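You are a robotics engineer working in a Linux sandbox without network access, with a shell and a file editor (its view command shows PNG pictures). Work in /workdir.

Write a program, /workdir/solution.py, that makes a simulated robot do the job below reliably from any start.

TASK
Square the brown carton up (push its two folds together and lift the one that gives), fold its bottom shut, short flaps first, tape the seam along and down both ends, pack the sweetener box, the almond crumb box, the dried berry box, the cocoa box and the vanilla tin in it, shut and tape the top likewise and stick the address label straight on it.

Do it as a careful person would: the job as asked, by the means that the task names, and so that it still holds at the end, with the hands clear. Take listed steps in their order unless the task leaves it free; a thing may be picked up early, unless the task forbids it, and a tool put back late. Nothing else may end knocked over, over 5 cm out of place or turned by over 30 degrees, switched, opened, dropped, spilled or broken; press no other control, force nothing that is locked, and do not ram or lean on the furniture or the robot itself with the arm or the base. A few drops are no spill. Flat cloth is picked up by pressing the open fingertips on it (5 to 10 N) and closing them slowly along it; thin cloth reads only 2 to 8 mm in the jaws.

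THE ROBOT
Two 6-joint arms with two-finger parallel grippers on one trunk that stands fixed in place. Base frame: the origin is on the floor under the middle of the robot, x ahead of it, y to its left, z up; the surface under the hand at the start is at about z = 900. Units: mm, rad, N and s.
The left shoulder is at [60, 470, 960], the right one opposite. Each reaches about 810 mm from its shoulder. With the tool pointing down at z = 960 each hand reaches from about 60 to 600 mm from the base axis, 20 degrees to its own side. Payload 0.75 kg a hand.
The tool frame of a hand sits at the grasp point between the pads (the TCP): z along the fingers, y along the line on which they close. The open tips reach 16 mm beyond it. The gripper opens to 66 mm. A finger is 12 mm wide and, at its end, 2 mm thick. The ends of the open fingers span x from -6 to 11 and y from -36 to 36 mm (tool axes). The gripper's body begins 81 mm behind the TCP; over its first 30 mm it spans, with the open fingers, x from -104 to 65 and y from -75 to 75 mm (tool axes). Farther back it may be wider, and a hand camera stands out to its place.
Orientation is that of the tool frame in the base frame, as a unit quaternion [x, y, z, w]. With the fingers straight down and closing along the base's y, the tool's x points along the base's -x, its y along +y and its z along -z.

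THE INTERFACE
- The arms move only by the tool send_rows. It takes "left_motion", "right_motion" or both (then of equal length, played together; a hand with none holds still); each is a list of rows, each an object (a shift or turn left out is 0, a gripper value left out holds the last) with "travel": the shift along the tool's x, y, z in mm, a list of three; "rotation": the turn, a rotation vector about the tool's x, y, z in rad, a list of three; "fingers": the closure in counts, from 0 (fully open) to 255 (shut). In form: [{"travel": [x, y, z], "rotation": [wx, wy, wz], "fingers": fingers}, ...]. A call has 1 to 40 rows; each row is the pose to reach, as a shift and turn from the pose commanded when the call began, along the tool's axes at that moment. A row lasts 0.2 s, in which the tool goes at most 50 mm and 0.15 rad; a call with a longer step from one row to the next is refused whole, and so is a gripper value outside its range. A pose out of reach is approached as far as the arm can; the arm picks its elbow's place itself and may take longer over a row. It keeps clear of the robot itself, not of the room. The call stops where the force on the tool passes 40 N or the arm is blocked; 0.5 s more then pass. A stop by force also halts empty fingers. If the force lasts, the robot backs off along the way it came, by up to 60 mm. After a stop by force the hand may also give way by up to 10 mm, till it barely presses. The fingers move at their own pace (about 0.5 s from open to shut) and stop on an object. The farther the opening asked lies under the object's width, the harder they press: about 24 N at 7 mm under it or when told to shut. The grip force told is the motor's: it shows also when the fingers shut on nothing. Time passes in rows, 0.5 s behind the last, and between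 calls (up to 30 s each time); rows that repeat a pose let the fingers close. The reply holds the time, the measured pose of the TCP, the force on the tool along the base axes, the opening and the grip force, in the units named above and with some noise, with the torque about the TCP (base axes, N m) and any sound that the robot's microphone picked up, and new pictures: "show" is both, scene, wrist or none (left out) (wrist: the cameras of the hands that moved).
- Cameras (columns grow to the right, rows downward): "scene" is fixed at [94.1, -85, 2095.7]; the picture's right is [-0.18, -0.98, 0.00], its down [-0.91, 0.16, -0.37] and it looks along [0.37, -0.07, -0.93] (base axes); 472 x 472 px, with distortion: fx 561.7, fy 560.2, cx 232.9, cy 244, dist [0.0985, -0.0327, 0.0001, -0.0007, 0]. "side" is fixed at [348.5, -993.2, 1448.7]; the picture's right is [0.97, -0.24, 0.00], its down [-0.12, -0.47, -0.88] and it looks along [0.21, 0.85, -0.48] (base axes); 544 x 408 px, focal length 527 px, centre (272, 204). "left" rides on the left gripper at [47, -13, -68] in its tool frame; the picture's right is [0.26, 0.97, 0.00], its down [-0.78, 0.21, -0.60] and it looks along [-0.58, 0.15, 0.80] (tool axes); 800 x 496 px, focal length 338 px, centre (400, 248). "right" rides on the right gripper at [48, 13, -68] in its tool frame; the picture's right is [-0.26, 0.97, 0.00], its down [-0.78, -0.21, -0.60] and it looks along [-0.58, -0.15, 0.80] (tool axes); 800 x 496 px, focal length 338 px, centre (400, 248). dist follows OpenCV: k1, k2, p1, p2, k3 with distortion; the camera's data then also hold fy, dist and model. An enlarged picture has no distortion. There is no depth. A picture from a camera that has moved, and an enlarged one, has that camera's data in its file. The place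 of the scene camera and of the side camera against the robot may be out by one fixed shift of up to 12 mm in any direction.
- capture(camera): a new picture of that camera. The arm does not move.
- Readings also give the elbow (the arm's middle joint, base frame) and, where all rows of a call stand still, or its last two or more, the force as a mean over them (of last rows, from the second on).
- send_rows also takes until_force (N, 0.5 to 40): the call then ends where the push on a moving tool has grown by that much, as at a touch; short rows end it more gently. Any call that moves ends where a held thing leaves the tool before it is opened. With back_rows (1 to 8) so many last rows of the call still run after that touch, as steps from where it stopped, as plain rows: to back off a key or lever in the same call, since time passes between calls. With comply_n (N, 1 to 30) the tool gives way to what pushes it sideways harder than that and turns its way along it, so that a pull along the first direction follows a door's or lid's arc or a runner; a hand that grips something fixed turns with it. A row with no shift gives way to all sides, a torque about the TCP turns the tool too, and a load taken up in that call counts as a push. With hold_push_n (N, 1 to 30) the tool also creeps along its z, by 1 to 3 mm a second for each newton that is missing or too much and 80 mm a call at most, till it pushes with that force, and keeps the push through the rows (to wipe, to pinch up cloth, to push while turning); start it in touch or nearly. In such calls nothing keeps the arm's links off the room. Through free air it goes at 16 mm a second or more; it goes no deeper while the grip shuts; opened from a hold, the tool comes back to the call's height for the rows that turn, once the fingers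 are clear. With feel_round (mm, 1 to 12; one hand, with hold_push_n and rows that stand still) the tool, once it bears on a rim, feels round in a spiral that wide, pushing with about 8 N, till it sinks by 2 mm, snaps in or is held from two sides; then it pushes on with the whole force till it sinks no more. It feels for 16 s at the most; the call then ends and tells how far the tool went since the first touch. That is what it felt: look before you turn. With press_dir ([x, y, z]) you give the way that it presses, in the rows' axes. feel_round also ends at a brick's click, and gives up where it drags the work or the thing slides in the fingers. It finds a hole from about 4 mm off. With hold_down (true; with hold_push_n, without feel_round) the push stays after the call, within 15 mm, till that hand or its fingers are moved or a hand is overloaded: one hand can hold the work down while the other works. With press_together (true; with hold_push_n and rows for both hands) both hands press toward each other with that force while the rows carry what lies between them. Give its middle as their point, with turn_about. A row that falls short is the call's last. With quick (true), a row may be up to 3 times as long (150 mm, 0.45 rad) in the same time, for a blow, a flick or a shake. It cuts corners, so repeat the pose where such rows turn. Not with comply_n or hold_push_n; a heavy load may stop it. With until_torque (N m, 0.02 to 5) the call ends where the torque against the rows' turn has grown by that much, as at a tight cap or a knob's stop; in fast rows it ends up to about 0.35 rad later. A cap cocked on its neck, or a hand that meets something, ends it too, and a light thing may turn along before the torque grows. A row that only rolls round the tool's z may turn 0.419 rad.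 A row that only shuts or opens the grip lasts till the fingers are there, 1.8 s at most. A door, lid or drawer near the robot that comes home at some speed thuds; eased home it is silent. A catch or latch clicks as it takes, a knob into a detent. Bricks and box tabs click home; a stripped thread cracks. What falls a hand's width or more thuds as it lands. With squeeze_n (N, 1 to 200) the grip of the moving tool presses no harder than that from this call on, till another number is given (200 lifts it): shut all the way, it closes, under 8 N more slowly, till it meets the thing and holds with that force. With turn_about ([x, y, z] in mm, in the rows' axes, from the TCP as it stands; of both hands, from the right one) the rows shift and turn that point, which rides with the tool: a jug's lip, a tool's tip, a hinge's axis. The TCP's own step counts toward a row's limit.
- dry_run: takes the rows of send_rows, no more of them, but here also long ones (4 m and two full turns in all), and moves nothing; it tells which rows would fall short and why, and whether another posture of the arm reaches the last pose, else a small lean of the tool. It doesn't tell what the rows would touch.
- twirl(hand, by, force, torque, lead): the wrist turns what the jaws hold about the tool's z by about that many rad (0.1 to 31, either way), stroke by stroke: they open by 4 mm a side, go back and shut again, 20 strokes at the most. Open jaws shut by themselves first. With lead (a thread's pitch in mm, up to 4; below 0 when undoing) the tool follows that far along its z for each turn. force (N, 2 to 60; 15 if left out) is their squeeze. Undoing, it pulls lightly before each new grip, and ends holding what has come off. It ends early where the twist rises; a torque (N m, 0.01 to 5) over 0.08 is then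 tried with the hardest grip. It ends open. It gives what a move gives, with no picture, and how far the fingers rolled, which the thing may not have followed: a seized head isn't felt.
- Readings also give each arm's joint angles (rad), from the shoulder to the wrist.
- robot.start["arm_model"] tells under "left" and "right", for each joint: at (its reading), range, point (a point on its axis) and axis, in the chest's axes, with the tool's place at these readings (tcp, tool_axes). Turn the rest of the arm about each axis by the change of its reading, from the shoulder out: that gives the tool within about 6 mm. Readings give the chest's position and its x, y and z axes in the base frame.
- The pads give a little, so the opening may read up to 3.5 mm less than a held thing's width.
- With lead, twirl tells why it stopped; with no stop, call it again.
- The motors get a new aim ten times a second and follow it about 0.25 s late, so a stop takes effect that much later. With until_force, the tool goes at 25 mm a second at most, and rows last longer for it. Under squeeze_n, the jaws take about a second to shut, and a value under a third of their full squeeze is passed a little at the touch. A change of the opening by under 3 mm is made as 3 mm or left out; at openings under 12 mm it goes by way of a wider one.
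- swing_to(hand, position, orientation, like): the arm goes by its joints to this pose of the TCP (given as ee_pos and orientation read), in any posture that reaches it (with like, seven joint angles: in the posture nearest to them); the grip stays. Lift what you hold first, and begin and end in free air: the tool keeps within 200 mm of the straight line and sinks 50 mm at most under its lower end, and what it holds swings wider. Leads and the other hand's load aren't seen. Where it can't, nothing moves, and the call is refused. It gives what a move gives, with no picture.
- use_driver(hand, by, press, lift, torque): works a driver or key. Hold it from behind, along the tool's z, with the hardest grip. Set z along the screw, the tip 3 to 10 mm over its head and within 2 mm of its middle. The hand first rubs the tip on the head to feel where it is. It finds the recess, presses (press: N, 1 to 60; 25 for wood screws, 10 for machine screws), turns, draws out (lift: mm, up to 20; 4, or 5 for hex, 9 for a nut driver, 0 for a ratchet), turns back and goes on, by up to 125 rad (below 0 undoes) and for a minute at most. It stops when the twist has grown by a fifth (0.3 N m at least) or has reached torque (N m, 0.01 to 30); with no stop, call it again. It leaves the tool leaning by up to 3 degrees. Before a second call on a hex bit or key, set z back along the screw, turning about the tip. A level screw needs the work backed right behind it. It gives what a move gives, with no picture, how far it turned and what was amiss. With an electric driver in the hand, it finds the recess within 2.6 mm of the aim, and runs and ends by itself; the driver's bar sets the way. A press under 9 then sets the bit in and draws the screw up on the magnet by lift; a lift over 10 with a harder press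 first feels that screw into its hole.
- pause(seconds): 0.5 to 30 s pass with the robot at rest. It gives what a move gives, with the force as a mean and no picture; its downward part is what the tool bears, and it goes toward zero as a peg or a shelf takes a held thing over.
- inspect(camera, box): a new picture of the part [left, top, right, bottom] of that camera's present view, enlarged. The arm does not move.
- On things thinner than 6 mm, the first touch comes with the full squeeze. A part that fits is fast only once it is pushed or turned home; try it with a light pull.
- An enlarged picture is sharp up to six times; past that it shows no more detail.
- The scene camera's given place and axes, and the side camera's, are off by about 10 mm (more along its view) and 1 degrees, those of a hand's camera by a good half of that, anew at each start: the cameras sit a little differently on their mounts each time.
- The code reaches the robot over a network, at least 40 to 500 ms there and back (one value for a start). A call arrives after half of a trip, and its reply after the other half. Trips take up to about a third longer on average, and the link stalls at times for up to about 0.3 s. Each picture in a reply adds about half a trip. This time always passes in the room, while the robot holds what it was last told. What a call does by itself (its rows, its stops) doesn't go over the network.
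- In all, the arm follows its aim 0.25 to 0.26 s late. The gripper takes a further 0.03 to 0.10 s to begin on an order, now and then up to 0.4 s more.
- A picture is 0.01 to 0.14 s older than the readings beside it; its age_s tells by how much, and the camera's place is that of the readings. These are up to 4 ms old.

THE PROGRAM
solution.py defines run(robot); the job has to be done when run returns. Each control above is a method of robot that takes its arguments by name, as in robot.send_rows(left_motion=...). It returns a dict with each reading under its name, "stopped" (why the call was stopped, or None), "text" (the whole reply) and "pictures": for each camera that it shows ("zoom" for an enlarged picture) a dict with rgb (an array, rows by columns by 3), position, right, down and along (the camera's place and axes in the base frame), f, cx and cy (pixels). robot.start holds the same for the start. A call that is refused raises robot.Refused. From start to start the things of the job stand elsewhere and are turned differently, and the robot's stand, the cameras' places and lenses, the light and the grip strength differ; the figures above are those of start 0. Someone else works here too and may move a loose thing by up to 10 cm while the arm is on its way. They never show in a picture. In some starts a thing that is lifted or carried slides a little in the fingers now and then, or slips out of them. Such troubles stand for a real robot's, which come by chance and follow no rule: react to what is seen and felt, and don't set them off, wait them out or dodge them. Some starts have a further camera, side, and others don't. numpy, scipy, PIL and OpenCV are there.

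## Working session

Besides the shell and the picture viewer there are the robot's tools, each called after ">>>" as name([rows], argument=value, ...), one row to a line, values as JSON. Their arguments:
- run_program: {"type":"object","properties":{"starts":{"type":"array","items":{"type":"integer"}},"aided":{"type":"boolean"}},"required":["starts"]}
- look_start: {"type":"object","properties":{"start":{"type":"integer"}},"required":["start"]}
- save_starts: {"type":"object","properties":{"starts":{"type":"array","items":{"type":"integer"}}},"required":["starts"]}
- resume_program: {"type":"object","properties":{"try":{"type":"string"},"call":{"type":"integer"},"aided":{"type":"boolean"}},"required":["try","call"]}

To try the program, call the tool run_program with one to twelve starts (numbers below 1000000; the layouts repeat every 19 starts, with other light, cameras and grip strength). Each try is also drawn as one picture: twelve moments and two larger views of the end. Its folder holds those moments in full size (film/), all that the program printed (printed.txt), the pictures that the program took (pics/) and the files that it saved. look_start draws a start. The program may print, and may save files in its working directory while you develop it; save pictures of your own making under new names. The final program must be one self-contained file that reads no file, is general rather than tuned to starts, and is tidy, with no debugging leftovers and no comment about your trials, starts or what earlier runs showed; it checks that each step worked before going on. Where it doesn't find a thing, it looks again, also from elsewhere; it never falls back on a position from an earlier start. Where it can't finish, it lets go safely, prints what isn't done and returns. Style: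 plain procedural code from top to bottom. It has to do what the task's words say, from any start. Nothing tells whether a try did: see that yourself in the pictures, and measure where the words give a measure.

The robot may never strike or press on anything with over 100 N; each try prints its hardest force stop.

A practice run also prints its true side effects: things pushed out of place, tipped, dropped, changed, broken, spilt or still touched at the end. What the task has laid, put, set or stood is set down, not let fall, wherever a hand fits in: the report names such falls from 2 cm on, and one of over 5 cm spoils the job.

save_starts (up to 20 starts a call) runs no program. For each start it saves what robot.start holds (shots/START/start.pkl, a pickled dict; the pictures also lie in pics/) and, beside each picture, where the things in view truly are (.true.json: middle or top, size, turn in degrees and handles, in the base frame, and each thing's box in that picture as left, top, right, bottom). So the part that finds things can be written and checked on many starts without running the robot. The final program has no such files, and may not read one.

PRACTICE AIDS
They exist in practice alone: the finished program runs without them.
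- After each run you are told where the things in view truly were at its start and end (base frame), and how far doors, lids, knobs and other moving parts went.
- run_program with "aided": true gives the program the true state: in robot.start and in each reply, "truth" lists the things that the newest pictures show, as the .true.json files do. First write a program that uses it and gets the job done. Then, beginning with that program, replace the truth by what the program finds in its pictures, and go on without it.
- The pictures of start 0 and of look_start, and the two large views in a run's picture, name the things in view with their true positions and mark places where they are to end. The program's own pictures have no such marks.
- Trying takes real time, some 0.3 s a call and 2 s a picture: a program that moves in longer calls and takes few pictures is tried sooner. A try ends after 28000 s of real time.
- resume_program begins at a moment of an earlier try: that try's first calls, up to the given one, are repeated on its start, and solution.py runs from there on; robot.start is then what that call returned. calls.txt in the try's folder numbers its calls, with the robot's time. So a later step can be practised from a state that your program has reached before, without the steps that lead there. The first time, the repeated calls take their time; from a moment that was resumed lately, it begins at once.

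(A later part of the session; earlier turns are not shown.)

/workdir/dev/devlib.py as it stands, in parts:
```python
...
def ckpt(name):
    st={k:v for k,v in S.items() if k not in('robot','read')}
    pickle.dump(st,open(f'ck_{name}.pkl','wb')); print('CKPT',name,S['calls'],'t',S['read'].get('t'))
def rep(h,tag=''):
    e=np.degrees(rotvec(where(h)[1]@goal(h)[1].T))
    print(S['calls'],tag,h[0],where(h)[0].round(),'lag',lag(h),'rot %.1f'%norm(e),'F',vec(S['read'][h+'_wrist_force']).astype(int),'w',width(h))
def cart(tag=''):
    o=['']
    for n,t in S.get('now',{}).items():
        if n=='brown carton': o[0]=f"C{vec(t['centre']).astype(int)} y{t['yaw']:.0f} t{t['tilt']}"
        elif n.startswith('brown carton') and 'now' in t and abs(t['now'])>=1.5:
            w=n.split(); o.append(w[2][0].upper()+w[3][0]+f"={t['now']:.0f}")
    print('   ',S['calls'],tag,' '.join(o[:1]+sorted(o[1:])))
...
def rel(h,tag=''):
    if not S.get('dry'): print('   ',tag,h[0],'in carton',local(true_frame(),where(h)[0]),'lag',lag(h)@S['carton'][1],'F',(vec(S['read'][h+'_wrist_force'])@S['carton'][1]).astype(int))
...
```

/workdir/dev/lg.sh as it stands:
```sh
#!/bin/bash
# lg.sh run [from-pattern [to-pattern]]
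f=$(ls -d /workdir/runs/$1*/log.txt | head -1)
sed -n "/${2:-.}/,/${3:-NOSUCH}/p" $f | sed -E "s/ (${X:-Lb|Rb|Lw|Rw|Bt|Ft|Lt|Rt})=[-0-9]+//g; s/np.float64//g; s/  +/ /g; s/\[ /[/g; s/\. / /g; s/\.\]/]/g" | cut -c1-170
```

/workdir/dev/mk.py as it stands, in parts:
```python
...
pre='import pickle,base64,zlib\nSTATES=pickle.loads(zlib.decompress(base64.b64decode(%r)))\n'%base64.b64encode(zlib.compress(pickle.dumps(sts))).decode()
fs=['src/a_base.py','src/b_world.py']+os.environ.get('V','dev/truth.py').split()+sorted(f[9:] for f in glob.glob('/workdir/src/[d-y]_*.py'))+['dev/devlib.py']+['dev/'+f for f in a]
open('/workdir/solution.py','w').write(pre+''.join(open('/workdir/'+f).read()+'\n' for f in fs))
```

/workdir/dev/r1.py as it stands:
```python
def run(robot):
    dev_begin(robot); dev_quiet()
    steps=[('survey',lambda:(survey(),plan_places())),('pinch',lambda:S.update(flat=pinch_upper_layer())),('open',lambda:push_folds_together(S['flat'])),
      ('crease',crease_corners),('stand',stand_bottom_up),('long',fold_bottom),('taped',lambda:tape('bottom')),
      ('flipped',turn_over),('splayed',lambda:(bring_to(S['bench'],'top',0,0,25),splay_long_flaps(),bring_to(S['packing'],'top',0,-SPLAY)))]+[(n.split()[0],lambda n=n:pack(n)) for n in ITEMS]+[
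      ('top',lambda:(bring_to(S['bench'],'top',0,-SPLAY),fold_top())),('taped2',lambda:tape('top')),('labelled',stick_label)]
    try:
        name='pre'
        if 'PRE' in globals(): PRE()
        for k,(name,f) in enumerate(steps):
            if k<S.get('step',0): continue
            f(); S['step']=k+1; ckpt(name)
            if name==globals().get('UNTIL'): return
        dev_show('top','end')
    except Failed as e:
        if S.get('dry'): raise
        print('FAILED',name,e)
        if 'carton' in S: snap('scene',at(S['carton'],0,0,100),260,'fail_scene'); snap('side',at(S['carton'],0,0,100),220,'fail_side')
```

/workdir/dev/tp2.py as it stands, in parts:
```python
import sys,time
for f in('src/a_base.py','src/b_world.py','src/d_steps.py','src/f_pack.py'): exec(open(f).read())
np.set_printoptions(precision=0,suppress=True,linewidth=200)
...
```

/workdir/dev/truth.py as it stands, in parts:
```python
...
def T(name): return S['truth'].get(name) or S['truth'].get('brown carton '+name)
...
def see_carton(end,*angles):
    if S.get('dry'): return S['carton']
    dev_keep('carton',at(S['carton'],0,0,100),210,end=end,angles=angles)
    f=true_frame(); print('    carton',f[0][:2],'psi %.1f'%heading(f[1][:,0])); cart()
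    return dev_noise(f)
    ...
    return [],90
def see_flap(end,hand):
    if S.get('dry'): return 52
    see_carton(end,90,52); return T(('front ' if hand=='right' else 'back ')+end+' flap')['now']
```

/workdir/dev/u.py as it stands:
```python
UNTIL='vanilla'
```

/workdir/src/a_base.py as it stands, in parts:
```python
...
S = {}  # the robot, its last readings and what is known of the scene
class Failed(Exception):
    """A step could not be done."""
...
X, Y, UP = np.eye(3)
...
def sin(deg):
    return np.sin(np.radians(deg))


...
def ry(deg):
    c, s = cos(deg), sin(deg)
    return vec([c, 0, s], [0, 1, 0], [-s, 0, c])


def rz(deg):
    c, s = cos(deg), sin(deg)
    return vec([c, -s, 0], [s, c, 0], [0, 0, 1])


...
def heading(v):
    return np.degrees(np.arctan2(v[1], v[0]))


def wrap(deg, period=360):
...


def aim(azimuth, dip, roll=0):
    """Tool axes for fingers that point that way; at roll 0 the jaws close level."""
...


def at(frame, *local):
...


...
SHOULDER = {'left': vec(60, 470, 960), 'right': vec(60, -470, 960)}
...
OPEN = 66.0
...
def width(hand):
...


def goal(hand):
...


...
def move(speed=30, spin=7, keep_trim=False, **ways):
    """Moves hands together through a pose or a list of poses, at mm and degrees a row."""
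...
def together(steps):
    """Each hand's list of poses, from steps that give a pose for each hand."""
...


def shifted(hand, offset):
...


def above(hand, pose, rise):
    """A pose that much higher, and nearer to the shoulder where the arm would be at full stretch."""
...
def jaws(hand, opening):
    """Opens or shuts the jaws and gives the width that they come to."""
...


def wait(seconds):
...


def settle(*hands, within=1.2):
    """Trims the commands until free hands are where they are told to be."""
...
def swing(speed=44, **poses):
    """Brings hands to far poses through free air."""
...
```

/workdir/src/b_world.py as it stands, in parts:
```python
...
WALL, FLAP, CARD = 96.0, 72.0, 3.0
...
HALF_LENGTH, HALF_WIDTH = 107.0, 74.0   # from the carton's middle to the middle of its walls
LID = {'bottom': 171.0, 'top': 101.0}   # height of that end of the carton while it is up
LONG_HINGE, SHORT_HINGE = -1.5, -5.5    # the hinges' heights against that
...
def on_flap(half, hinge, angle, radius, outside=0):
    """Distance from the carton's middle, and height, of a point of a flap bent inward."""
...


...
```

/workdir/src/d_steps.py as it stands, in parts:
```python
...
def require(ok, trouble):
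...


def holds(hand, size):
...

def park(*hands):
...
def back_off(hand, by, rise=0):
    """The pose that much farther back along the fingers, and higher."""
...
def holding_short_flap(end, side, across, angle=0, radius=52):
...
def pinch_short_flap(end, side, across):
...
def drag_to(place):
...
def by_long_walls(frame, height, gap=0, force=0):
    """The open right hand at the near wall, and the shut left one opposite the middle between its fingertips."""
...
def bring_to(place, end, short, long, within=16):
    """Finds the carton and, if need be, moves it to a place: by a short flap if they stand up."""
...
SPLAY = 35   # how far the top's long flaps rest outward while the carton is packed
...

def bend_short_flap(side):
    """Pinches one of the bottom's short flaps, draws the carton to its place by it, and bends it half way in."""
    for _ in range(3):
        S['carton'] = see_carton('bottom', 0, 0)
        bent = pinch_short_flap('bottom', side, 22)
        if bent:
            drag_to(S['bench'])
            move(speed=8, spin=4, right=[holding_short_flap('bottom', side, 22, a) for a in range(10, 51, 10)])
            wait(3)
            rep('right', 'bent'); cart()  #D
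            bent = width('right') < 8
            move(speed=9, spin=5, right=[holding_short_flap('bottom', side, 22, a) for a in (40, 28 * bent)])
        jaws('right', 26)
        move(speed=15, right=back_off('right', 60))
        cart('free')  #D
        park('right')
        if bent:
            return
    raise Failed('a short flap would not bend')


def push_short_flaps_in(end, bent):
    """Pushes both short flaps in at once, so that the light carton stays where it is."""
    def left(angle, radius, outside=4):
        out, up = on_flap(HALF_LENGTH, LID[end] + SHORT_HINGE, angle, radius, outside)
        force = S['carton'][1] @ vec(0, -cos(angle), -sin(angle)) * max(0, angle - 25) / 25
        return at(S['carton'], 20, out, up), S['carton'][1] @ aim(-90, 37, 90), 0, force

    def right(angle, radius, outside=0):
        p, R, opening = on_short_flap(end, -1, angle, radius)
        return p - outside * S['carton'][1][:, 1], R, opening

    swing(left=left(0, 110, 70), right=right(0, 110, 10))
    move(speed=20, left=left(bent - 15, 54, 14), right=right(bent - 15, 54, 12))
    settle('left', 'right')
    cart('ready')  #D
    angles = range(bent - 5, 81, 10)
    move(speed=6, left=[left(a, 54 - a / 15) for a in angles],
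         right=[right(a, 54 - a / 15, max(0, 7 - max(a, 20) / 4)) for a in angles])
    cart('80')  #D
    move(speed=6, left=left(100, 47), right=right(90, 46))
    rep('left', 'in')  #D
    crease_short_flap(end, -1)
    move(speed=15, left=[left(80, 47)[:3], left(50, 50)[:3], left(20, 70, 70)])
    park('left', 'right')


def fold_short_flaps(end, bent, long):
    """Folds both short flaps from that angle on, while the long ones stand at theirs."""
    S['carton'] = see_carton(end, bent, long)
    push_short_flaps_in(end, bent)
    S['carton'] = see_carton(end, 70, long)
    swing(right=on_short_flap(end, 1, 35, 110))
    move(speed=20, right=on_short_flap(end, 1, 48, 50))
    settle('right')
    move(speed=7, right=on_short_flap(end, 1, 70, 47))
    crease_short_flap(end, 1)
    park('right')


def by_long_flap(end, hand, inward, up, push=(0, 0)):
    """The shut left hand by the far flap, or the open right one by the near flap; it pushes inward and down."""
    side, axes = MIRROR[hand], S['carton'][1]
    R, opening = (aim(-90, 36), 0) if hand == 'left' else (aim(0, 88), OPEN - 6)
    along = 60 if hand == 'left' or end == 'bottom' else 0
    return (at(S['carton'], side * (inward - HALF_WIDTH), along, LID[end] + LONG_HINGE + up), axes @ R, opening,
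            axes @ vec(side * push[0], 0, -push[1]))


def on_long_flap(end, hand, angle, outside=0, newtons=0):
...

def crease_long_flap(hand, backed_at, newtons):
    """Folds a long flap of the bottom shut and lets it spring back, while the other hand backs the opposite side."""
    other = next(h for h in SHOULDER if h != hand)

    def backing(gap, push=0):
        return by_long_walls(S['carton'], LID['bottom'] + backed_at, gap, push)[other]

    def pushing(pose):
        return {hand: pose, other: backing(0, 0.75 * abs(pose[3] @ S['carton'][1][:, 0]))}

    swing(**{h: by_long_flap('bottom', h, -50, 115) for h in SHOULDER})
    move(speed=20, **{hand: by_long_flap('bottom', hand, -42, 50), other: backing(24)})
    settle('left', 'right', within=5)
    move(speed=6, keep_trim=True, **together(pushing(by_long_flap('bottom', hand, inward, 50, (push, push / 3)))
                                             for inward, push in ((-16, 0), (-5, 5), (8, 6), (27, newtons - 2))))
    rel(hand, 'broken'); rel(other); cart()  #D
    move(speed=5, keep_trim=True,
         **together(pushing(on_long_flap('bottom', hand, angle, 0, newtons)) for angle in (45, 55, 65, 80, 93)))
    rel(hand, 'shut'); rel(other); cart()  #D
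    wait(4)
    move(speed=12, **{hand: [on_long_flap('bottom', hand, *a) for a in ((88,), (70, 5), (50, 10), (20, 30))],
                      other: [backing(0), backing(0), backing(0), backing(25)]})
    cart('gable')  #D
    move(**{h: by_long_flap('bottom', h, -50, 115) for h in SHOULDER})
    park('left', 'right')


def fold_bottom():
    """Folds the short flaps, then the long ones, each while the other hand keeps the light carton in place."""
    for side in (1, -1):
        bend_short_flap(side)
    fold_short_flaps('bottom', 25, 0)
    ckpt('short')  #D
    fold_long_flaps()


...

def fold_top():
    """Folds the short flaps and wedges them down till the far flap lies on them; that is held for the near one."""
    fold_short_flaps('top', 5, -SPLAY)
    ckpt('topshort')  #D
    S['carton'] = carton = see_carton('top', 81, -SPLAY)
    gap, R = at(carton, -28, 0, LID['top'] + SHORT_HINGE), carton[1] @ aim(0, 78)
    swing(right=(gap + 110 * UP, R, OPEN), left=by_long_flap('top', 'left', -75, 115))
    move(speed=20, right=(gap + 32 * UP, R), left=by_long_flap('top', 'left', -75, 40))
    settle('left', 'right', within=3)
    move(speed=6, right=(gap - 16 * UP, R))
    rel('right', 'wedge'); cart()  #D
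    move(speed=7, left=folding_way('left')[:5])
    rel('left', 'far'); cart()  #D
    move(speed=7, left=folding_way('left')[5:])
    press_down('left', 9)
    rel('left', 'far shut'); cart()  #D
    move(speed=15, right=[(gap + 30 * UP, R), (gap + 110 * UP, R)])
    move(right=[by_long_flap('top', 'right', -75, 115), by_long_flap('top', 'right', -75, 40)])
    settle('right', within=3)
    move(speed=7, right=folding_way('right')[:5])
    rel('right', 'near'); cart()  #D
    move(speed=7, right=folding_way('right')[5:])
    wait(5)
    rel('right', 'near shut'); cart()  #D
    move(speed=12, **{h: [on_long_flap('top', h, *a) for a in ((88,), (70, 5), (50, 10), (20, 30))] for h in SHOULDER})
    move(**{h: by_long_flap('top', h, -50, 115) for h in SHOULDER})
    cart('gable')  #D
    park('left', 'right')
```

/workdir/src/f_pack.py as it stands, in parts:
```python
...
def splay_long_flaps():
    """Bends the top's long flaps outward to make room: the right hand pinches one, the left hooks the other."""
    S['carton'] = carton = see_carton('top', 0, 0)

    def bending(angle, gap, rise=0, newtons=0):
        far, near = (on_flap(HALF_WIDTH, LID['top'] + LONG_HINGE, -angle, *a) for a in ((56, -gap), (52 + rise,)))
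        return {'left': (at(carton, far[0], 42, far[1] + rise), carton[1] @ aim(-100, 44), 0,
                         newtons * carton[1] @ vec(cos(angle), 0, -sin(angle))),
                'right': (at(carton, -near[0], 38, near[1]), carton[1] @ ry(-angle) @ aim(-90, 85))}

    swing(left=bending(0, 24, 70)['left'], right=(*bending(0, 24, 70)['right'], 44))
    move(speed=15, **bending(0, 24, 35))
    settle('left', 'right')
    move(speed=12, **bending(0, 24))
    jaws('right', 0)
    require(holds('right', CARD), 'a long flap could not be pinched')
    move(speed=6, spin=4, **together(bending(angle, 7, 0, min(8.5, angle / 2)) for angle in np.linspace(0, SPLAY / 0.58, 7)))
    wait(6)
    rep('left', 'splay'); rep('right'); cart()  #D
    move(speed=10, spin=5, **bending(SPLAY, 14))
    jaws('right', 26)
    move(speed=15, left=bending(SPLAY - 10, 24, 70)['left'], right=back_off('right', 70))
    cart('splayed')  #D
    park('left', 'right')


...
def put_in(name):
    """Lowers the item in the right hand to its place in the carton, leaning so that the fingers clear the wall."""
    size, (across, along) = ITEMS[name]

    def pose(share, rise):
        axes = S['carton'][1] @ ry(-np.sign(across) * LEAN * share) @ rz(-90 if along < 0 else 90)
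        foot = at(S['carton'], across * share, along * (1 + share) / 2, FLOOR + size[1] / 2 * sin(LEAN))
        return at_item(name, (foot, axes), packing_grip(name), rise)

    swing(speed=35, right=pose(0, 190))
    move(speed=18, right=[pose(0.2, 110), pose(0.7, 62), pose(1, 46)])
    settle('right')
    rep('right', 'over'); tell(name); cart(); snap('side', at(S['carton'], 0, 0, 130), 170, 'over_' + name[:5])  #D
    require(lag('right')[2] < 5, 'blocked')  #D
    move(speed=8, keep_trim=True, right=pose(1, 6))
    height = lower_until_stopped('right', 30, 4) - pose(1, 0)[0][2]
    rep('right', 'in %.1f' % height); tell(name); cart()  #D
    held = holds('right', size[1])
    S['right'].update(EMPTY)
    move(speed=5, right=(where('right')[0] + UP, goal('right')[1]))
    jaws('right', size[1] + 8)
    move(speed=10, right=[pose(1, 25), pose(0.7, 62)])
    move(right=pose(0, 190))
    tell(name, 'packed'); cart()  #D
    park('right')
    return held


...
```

```bash
cd /workdir && X='Lb|Rb|Lw|Rw|Bw|Fb|Bb' dev/lg.sh 085
```

```text
 carton [477.9 -170 ] psi 11.0
 275 C[550 -156 950] y-79 t90
 carton [433.3 -181.2] psi 37.0
 286 C[492 -137 950] y-53 t90
 carton [433.3 -181.2] psi 37.0
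 287 C[492 -137 950] y-53 t90
296 splay l [517 -63 1019] lag [16.6 14.8 -13.8] rot 2.8 F [1 -3 5] w 0.0
296 r [316 -228 1028] lag [3.9 -3.5 2.4] rot 1.1 F [6 4 0] w 2.4
 296 C[494 -130 951] y-51 t89 Bt=-60 Ft=-78
 299 splayed C[490 -129 950] y-50 t90 Bt=-33 Ft=-44
 carton [433.7 -176.2] psi 40.0
 301 C[490 -129 950] y-50 t90 Bt=-33
 carton [441.3 -297.2] psi 37.0
 312 C[500 -253 950] y-53 t90 Bt=-33
CKPT splayed 312 t 675.6
 carton [441.3 -297.2] psi 37.0
 313 C[500 -253 950] y-53 t90 Bt=-33
 relay sweetener box left (0, 42, 0, 0) [410 -100 900] -15
325 pick sweetener box l [609 70 940] lag [-0.9 -0.9 2.7] rot 0.5 F [-14 10 3] w 47.2
 sweetener box [611.0, 79.0, 932.0] -90.0 0 
 lifted sweetener box [613.0, 75.0, 1081.0] -94.0 6 
 relayed sweetener box [417.0, -94.0, 918.0] -105.0 0 
 carton [441.3 -297.2] psi 37.0
 340 C[500 -253 950] y-53 t90 Bt=-33
352 pick sweetener box r [420 -98 921] lag [-0.4 -1.4 -2.3] rot 0.4 F [4 6 0] w 47.6
 sweetener box [416.0, -96.0, 918.0] -105.0 0 
 lifted sweetener box [414.0, -96.0, 1080.0] -106.0 2 
358 over r [493 -317 979] lag [-0.9 1.7 -1.5] rot 0.6 F [-4 -1 -4] w 47.6
 sweetener box [492.0, -311.0, 979.0] -142.0 14 
 358 C[500 -253 950] y-53 t90 Ft=-44
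364 in -3.6 r [499 -317 931] lag [4.8 1.7 6.4] rot 0.4 F [-1 1 8] w 47.6
 sweetener box [498.0, -310.0, 930.0] -141.0 14 
 364 C[503 -251 950] y-53 t90 Ft=-44
 packed sweetener box [501.0, -309.0, 925.0] -141.0 0 
 368 C[510 -247 950] y-54 t90 Bt=-33 Ft=-44
CKPT sweetener 369 t 752.1
 carton [450.5 -290.2] psi 36.0
 370 C[510 -247 950] y-54 t90 Bt=-33
 relay almond crumb box right (16, 42, (-21.25), 0) [430 -100 900] -15
382 pick almond crumb box r [595 -7 940] lag [1.8 0.8 2.7] rot 0.8 F [5 5 0] w 52.0
 almond crumb box [614.0, -5.0, 934.0] -87.0 0 
 carton [450.5 -290.2] psi 36.0
 386 C[510 -247 950] y-54 t90 Bt=-33
 relay almond crumb box right (8, 42, 0, 9) [410 -100 900] -15
396 pick almond crumb box r [610 -3 938] lag [0.1 -0.9 1.3] rot 0.3 F [-4 -4 0] w 48.4
 almond crumb box [614.0, -1.0, 933.0] -83.0 1 
 lifted almond crumb box [614.0, 0.0, 1096.0] -79.0 11 
 relayed almond crumb box [420.0, -94.0, 918.0] -100.0 0 
 carton [450.5 -290.2] psi 36.0
 412 C[510 -247 950] y-54 t90 Bt=-33
424 pick almond crumb box r [423 -95 922] lag [0.4 1.7 -0.7] rot 0.6 F [0 0 1] w 47.2
 almond crumb box [420.0, -94.0, 918.0] -100.0 0 
 lifted almond crumb box [416.0, -99.0, 1077.0] -101.0 1 
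430 over r [441 -234 980] lag [0.8 0.8 -0.9] rot 0.2 F [4 0 0] w 47.2
 almond crumb box [441.0, -236.0, 971.0] 40.0 28 
 430 C[506 -259 950] y-53 t90 Ft=-44 Lt=-2
433 in 14.7 r [443 -231 950] lag [2.8 3.1 12.7] rot 1.5 F [-1 -3 15] w 47.2
 almond crumb box [443.0, -234.0, 941.0] 39.0 26 
 433 C[509 -256 950] y-55 t90 Ft=-44
 packed almond crumb box [446.0, -229.0, 925.0] 40.0 0 
 437 C[514 -252 950] y-56 t90 Bt=-33 Ft=-44
CKPT almond 438 t 852.6
 carton [453.1 -293.1] psi 34.0
 439 C[514 -252 950] y-56 t90 Bt=-33
 relay dried berry box left (0, 63, 0, 0) [390 -100 900] -60
451 pick dried berry box l [432 124 932] lag [-2.4 -0.7 -2.7] rot 0.7 F [4 -6 0] w 40.0
 dried berry box [436.0, 130.0, 931.0] -90.0 0 
 lifted dried berry box [437.0, 129.0, 1087.0] -91.0 1 
 relayed dried berry box [394.0, -101.0, 917.0] -152.0 0 
 carton [453.1 -293.1] psi 34.0
 466 C[514 -252 950] y-56 t90 Bt=-33
478 pick dried berry box r [396 -98 922] lag [1.4 0.3 0.7] rot 0.3 F [1 3 5] w 40.0
 dried berry box [399.0, -99.0, 917.0] -151.0 0 
 lifted dried berry box [395.0, -98.0, 1073.0] -149.0 8 
483 over r [465 -365 978] lag [-0.5 -0.8 -0.5] rot 0.1 F [1 0 3] w 40.0
 dried berry box [467.0, -367.0, 976.0] -145.0 15 
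 483 C[516 -256 950] y-56 t90 Ft=-44
487 in 5.3 r [469 -364 937] lag [3.5 0.5 7.3] rot 0.9 F [0 2 14] w 39.2
 dried berry box [471.0, -365.0, 936.0] -145.0 14 
 487 C[517 -256 950] y-56 t90 Bt=-32
 packed dried berry box [469.0, -367.0, 924.0] -145.0 0 
 491 C[519 -254 950] y-56 t90 Bt=-32 Ft=-44
CKPT dried 492 t 925.2
 carton [458.1 -295.1] psi 34.0
 493 C[519 -254 950] y-56 t90 Bt=-32
 relay cocoa box left (0, 63, 0, 0) [390 -100 900] -60
501 pick cocoa box l [435 214 934] lag [-0 -0.5 -1.1] rot 0.6 F [0 -1 3] w 40.4
 cocoa box [436.0, 219.0, 931.0] -91.0 0 
 lifted cocoa box [435.0, 218.0, 1079.0] -92.0 1 
 relayed cocoa box [395.0, -102.0, 917.0] -151.0 0 
 carton [458.1 -295.1] psi 34.0
 516 C[519 -254 950] y-56 t90 Bt=-32
527 pick cocoa box r [397 -102 924] lag [2.4 -0.2 2.6] rot 0.5 F [4 5 0] w 40.4
 cocoa box [397.0, -100.0, 918.0] -151.0 0 
 lifted cocoa box [393.0, -98.0, 1076.0] -149.0 7 
533 over r [400 -260 979] lag [0.7 -0.5 0.4] rot 0.4 F [1 -1 3] w 40.4
 cocoa box [401.0, -267.0, 969.0] 34.0 15 
 533 C[529 -271 950] y-60 t90 Ft=-44 Lt=-2
536 in 7.7 r [401 -259 940] lag [1.9 0.2 5.7] rot 0.4 F [4 -3 12] w 40.4
 cocoa box [401.0, -266.0, 931.0] 34.0 14 
 536 C[529 -270 950] y-60 t90 Bt=-32 Lt=-2
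 packed cocoa box [401.0, -267.0, 924.0] 34.0 0 
 540 C[529 -270 950] y-60 t90 Bt=-32 Ft=-44 Lt=-2
CKPT cocoa 541 t 998.5
 carton [465.3 -306.8] psi 30.0
 542 C[529 -270 950] y-60 t90 Bt=-32 Lt=-2
 relay vanilla tin right (0, 63, 0, 0) [410 0 914] 45
554 pick vanilla tin r [450 32 944] lag [0.4 1.3 3.1] rot 0.4 F [4 6 0] w 41.6
 vanilla tin [451.0, 32.0, 935.0] -90.0 0 
 lifted vanilla tin [452.0, 30.0, 1096.0] -88.0 11 
 relayed vanilla tin [412.0, 8.0, 934.0] -74.0 0 
 carton [465.3 -306.8] psi 30.0
 568 C[529 -270 950] y-60 t90 Bt=-32 Lt=-2
578 pick vanilla tin r [410 7 940] lag [-1.3 1 -0.5] rot 0.2 F [8 11 0] w 41.2
 vanilla tin [412.0, 8.0, 934.0] -74.0 0 
 lifted vanilla tin [415.0, 8.0, 1093.0] -73.0 13 
583 over r [439 -317 984] lag [-0 0.7 -0.2] rot 0.1 F [0 0 1] w 41.2
 vanilla tin [437.0, -318.0, 981.0] -3.0 17 
 583 C[529 -270 950] y-60 t90 Lt=-2
590 in -7.0 r [440 -315 931] lag [0.7 3 7 ] rot 0.7 F [2 0 15] w 41.2
 vanilla tin [437.0, -316.0, 928.0] -2.0 17 
 590 C[529 -270 950] y-60 t90 Bt=-32
 packed vanilla tin [436.0, -317.0, 923.0] -2.0 0 
 594 C[529 -270 950] y-60 t90 Bt=-32 Ft=-43 Lt=-2
CKPT vanilla 595 t 1073.9
```

```bash
cd /workdir && python3 - <<'EOF'
p='src/d_steps.py'; s=open(p).read()
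i=s.index('def bend_short_flap'); j=s.index('def push_short_flaps_in')
s=s[:i]+'''def bend_short_flap(end, side, long):
    """Pinches a short flap, draws the carton to its place by it, and bends it half way in."""
    for _ in range(3):
        S['carton'] = see_carton(end, 0, long)
        bent = pinch_short_flap(end, side, 22)
        if bent:
            drag_to(S['bench'])
            move(speed=8, spin=4, right=[holding_short_flap(end, side, 22, a) for a in range(10, 51, 10)])
            wait(3)
            rep('right', 'bent'); cart()  #D
            bent = width('right') < 8
            move(speed=9, spin=5, right=[holding_short_flap(end, side, 22, a) for a in (40, 28 * bent)])
        jaws('right', 26)
        move(speed=15, right=back_off('right', 60))
        cart('free')  #D
        park('right')
        if bent:
            return
    raise Failed('a short flap would not bend')


'''+s[j:]
s=s.replace('''def fold_short_flaps(end, bent, long):
    """Folds both short flaps from that angle on, while the long ones stand at theirs."""
    S['carton'] = see_carton(end, bent, long)
    push_short_flaps_in(end, bent)
''','''def fold_short_flaps(end, long):
    """Folds both short flaps, while the long ones stand at that angle."""
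    for side in (-1, 1)[::1 if end == 'top' else -1]:
        bend_short_flap(end, side, long)
    S['carton'] = see_carton(end, 25, long)
    push_short_flaps_in(end, 25)
''').replace("for side in (-1, 1)[::1 if end == 'top' else -1]:","for side in (1, -1):")
s=s.replace("""    along = 60 if hand == 'left' or end == 'bottom' else 0
    return (at(S['carton'], side * (inward - HALF_WIDTH), along,""","""    return (at(S['carton'], side * (inward - HALF_WIDTH), 60,""")
i=s.index('def crease_long_flap')
s=s[:i]+'''def crease_long_flap(end, hand, rest, backed_at, newtons):
    """Folds a long flap shut and lets it spring back, while the other hand backs the opposite side."""
    other = next(h for h in SHOULDER if h != hand)

    def backing(gap, push=0):
        return by_long_walls(S['carton'], LID[end] + backed_at, gap, push)[other]

    def pushing(pose):
        return {hand: pose, other: backing(0, 0.75 * abs(pose[3] @ S['carton'][1][:, 0]))}

    edge = FLAP * sin(min(rest, 0))
    way = [by_long_flap(end, hand, inward, 50, (push, push / 3))
           for inward, push in ((edge - 40, 0), (edge - 16, 0), (edge / 2 - 5, 5), (8, 6), (27, newtons - 2))]
    if rest > 25:
        way = [on_long_flap(end, hand, rest - 12, outside) for outside in (22, 4)]
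    swing(**{h: by_long_flap(end, h, -50 + edge * (h == hand), 115) for h in SHOULDER})
    move(speed=20, **{hand: way[0], other: backing(24)})
    settle('left', 'right', within=5)
    move(speed=6, keep_trim=True, **together(map(pushing, way[1:])))
    rel(hand, 'broken'); rel(other); cart()  #D
    move(speed=5, keep_trim=True, **together(pushing(on_long_flap(end, hand, angle, 0, newtons))
                                             for angle in (45, 55, 65, 80, 93) if angle > rest))
    rel(hand, 'shut'); rel(other); cart()  #D
    wait(4)
    move(speed=12, **{hand: [on_long_flap(end, hand, *a) for a in ((88,), (70, 5), (50, 10), (20, 30))],
                      other: [backing(0), backing(0), backing(0), backing(25)]})
    cart('gable')  #D
    move(**{h: by_long_flap(end, h, -50, 115) for h in SHOULDER})
    park('left', 'right')


def fold_long_flap(end, hand, backed_at):
    """Creases the near flap with the right hand or the far one with the left, until it is seen to stay bent."""
    for newtons in (8.5, 11, 13, None):
        rest = see_flap(end, hand)
        if rest > 47:
            return
        require(newtons, 'a long flap would not fold')
        centre, axes = S['carton']
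        turn = wrap(heading(S['bench'][1][:, 0]) - heading(axes[:, 0]))
        S['carton'] = centre, rz(np.clip(turn, -7, 7)) @ axes
        crease_long_flap(end, hand, rest, backed_at, newtons)


def fold_bottom():
    fold_short_flaps('bottom', 0)
    ckpt('short')  #D
    fold_long_flap('bottom', 'right', 6)
    fold_long_flap('bottom', 'left', -14)


def trap_short_flaps():
    """Wedges the top's short flaps down with the open right hand, while the left bends the far flap over them."""
    rest = see_flap('top', 'left')
    carton = S['carton']
    gap, R = at(carton, -30, 0, LID['top'] + SHORT_HINGE), carton[1] @ aim(0, 80)

    def holding(angle, back=0):
        out, up = on_flap(HALF_WIDTH, LID['top'] + LONG_HINGE, angle, 46)
        axes = carton[1] @ ry(-angle) @ aim(-90, 26, 180)
        return at(carton, out, 72, up) - back * axes[:, 2], axes

    swing(right=(gap + 110 * UP, R, OPEN), left=(*holding(rest, 110), 44))
    move(speed=20, right=(gap + 32 * UP, R), left=holding(rest, 55))
    settle('left', 'right', within=2.5)
    move(speed=8, right=(gap - 27 * UP, R), left=holding(rest))
    jaws('left', 0)
    rel('right', 'wedge'); rel('left'); cart()  #D
    if holds('left', CARD):
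        move(speed=7, spin=3.5, left=[holding(angle) for angle in np.linspace(rest, 72, 12)[1:]])
        wait(5)
        rel('left', 'bent'); rep('left'); cart()  #D
        move(speed=9, spin=5, left=[holding(angle) for angle in (60, 50, 40)])
        rest = 40
    jaws('left', 24)
    move(speed=15, left=holding(rest, 75), right=(gap + 40 * UP, R))
    cart('free')  #D
    move(left=shifted('left', 70 * UP), right=(gap + 110 * UP, R))
    park('left', 'right')


def fold_top():
    fold_short_flaps('top', -SPLAY)
    ckpt('topshort')  #D
    for attempt in range(4):
        if see_flap('top', 'left') > 28:
            break
        require(attempt < 3, 'the short flaps would not stay down')
        trap_short_flaps()
    ckpt('trapped')  #D
    fold_long_flap('top', 'right', -20)
    fold_long_flap('top', 'left', -20)
'''
s=s.replace("""    rest = see_flap('top', 'left')
    carton = S['carton']
""","""    carton = S['carton']
""").replace("def trap_short_flaps():","def trap_short_flaps(rest):").replace("""        if see_flap('top', 'left') > 28:
""","""        rest = see_flap('top', 'left')
        if rest > 28:
""").replace("        trap_short_flaps()\n","        trap_short_flaps(rest)\n")
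open(p,'w').write(s)
p='dev/truth.py'; s=open(p).read()
i=s.index('def see_flap')
s=s[:i]+'''def see_flap(end,hand):
    if S.get('dry'):
        k='dryflap'+end+hand; S[k]=S.get(k,-1)+1
        return {'topleft':[-40,42,42,52],'topright':[-35,52]}.get(end+hand,[0,52])[S[k]]
    S['carton']=see_carton(end,90,52); return T(('front ' if (hand=='right')==(end=='bottom') else 'back ')+end+' flap')['now']
'''
open(p,'w').write(s)
p='dev/r1.py'; s=open(p).read()
s=s.replace("lambda:(bring_to(S['bench'],'top',0,-SPLAY),fold_top())","fold_top")
open(p,'w').write(s)
p='src/f_pack.py'; s=open(p).read()
s=s.replace("""    swing(speed=35, right=pose(0, 190))
""","""    move(right=above('right', goal('right'), 55))
    swing(speed=35, right=pose(0, 205))
""").replace("min(8.5, angle / 2)","min(6, angle / 3)")
open(p,'w').write(s)
EOF
echo "UNTIL=None" > dev/u.py; python3 dev/mk.py r1.py u.py && python3 dev/dry.py 15 6 0 14 8| sed 's/roll.Gleft[0-9]*=[0-9]* //g'; python3 dev/mk.py 085_start19:vanilla r1.py u.py && python3 dev/dry.py 0
```

```text
15 374 calls 1051s FAIL Failed('the left hand cannot reach [ 414. -119. 1043.]')
     fold_top: trap_short_flaps(rest)
     trap_short_flaps: move(speed=7, spin=3.5, left=[holding(angle) for angle in np.linspace(rest, 72, 12)[1:]])
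     REACH left [ 414.2 -118.9 1042.8] [ 41.5 -81.1 -41.3] 520 from [1.  0.5 1.3 0.6 0.2 3. ] to [1.  0.5 1.3 0.4 0.2 3.1] crease_long_fl/llean=10 withdraw_gun/rlean=13 withdraw_gun/Gleft120=20 splay_long_fla/llean=15 pick/llean=8 pick/lalmon=8 relay/llean=12 pick/rlean=10
6 393 calls 1088s FAIL Failed('the left hand cannot reach [ 404.  -55. 1042.]')
     fold_top: trap_short_flaps(rest)
     trap_short_flaps: move(speed=7, spin=3.5, left=[holding(angle) for angle in np.linspace(rest, 72, 12)[1:]])
     REACH left [ 403.7  -54.7 1041.7] [ 48.4 -77.7 -40.3] 462 from [1.  0.3 1.6 0.9 0.1 2.7] to [ 1.   0.3  1.6  0.4  0.1 -3.1] withdraw_gun/rlean=17 withdraw_gun/Gleft120=20 relay/llean=10 pick/rlean=8
0 388 calls 1087s FAIL Failed('the left hand cannot reach [ 455.  -73. 1045.]')
     fold_top: trap_short_flaps(rest)
     trap_short_flaps: move(speed=7, spin=3.5, left=[holding(angle) for angle in np.linspace(rest, 72, 12)[1:]])
     REACH left [ 455.5  -73.2 1044.9] [ 49.3 -75.5 -43.2] 510 from [0.9 0.5 1.3 0.5 0.2 2.9] to [0.9 0.5 1.3 0.3 0.2 3. ] crease_short_f/rlean=10 withdraw_gun/rlean=21 withdraw_gun/Gleft120=20 splay_long_fla/llean=11 pick/lalmon=8 relay/llean=11 pick/rlean=10
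14 386 calls 1071s FAIL Failed('the left hand cannot reach [ 404.  -55. 1042.]')
     fold_top: trap_short_flaps(rest)
     trap_short_flaps: move(speed=7, spin=3.5, left=[holding(angle) for angle in np.linspace(rest, 72, 12)[1:]])
     REACH left [ 403.7  -54.7 1041.7] [ 48.4 -77.7 -40.3] 462 from [1.  0.3 1.6 0.9 0.1 2.7] to [ 1.   0.3  1.6  0.4  0.1 -3.1] withdraw_gun/rlean=17 withdraw_gun/Gleft120=20 pick/llean=8 relay/llean=8
8 363 calls 1021s FAIL Failed('the left hand cannot reach [ 417. -133. 1043.]')
     fold_top: trap_short_flaps(rest)
     trap_short_flaps: move(speed=7, spin=3.5, left=[holding(angle) for angle in np.linspace(rest, 72, 12)[1:]])
     REACH left [ 417.2 -133.2 1042.8] [ 39.3 -82.2 -41.3] 534 from [1.  0.6 1.2 0.6 0.3 3. ] to [1.  0.6 1.2 0.4 0.3 3.1] crease_long_fl/llean=14 hold_far_flap/llean=10 withdraw_gun/rlean=12 withdraw_gun/Gleft120=19 splay_long_fla/llean=19 pick/rlean=10
085_start19 call 595
0 641 calls 137s FAIL Failed('the left hand cannot reach [ 455.  -73. 1045.]')
     fold_top: trap_short_flaps(rest)
     trap_short_flaps: move(speed=7, spin=3.5, left=[holding(angle) for angle in np.linspace(rest, 72, 12)[1:]])
     REACH left [ 455.5  -73.2 1044.9] [ 49.3 -75.5 -43.2] 510 from [0.9 0.5 1.3 0.5 0.2 2.9] to [0.9 0.5 1.3 0.3 0.2 3. ] 
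```

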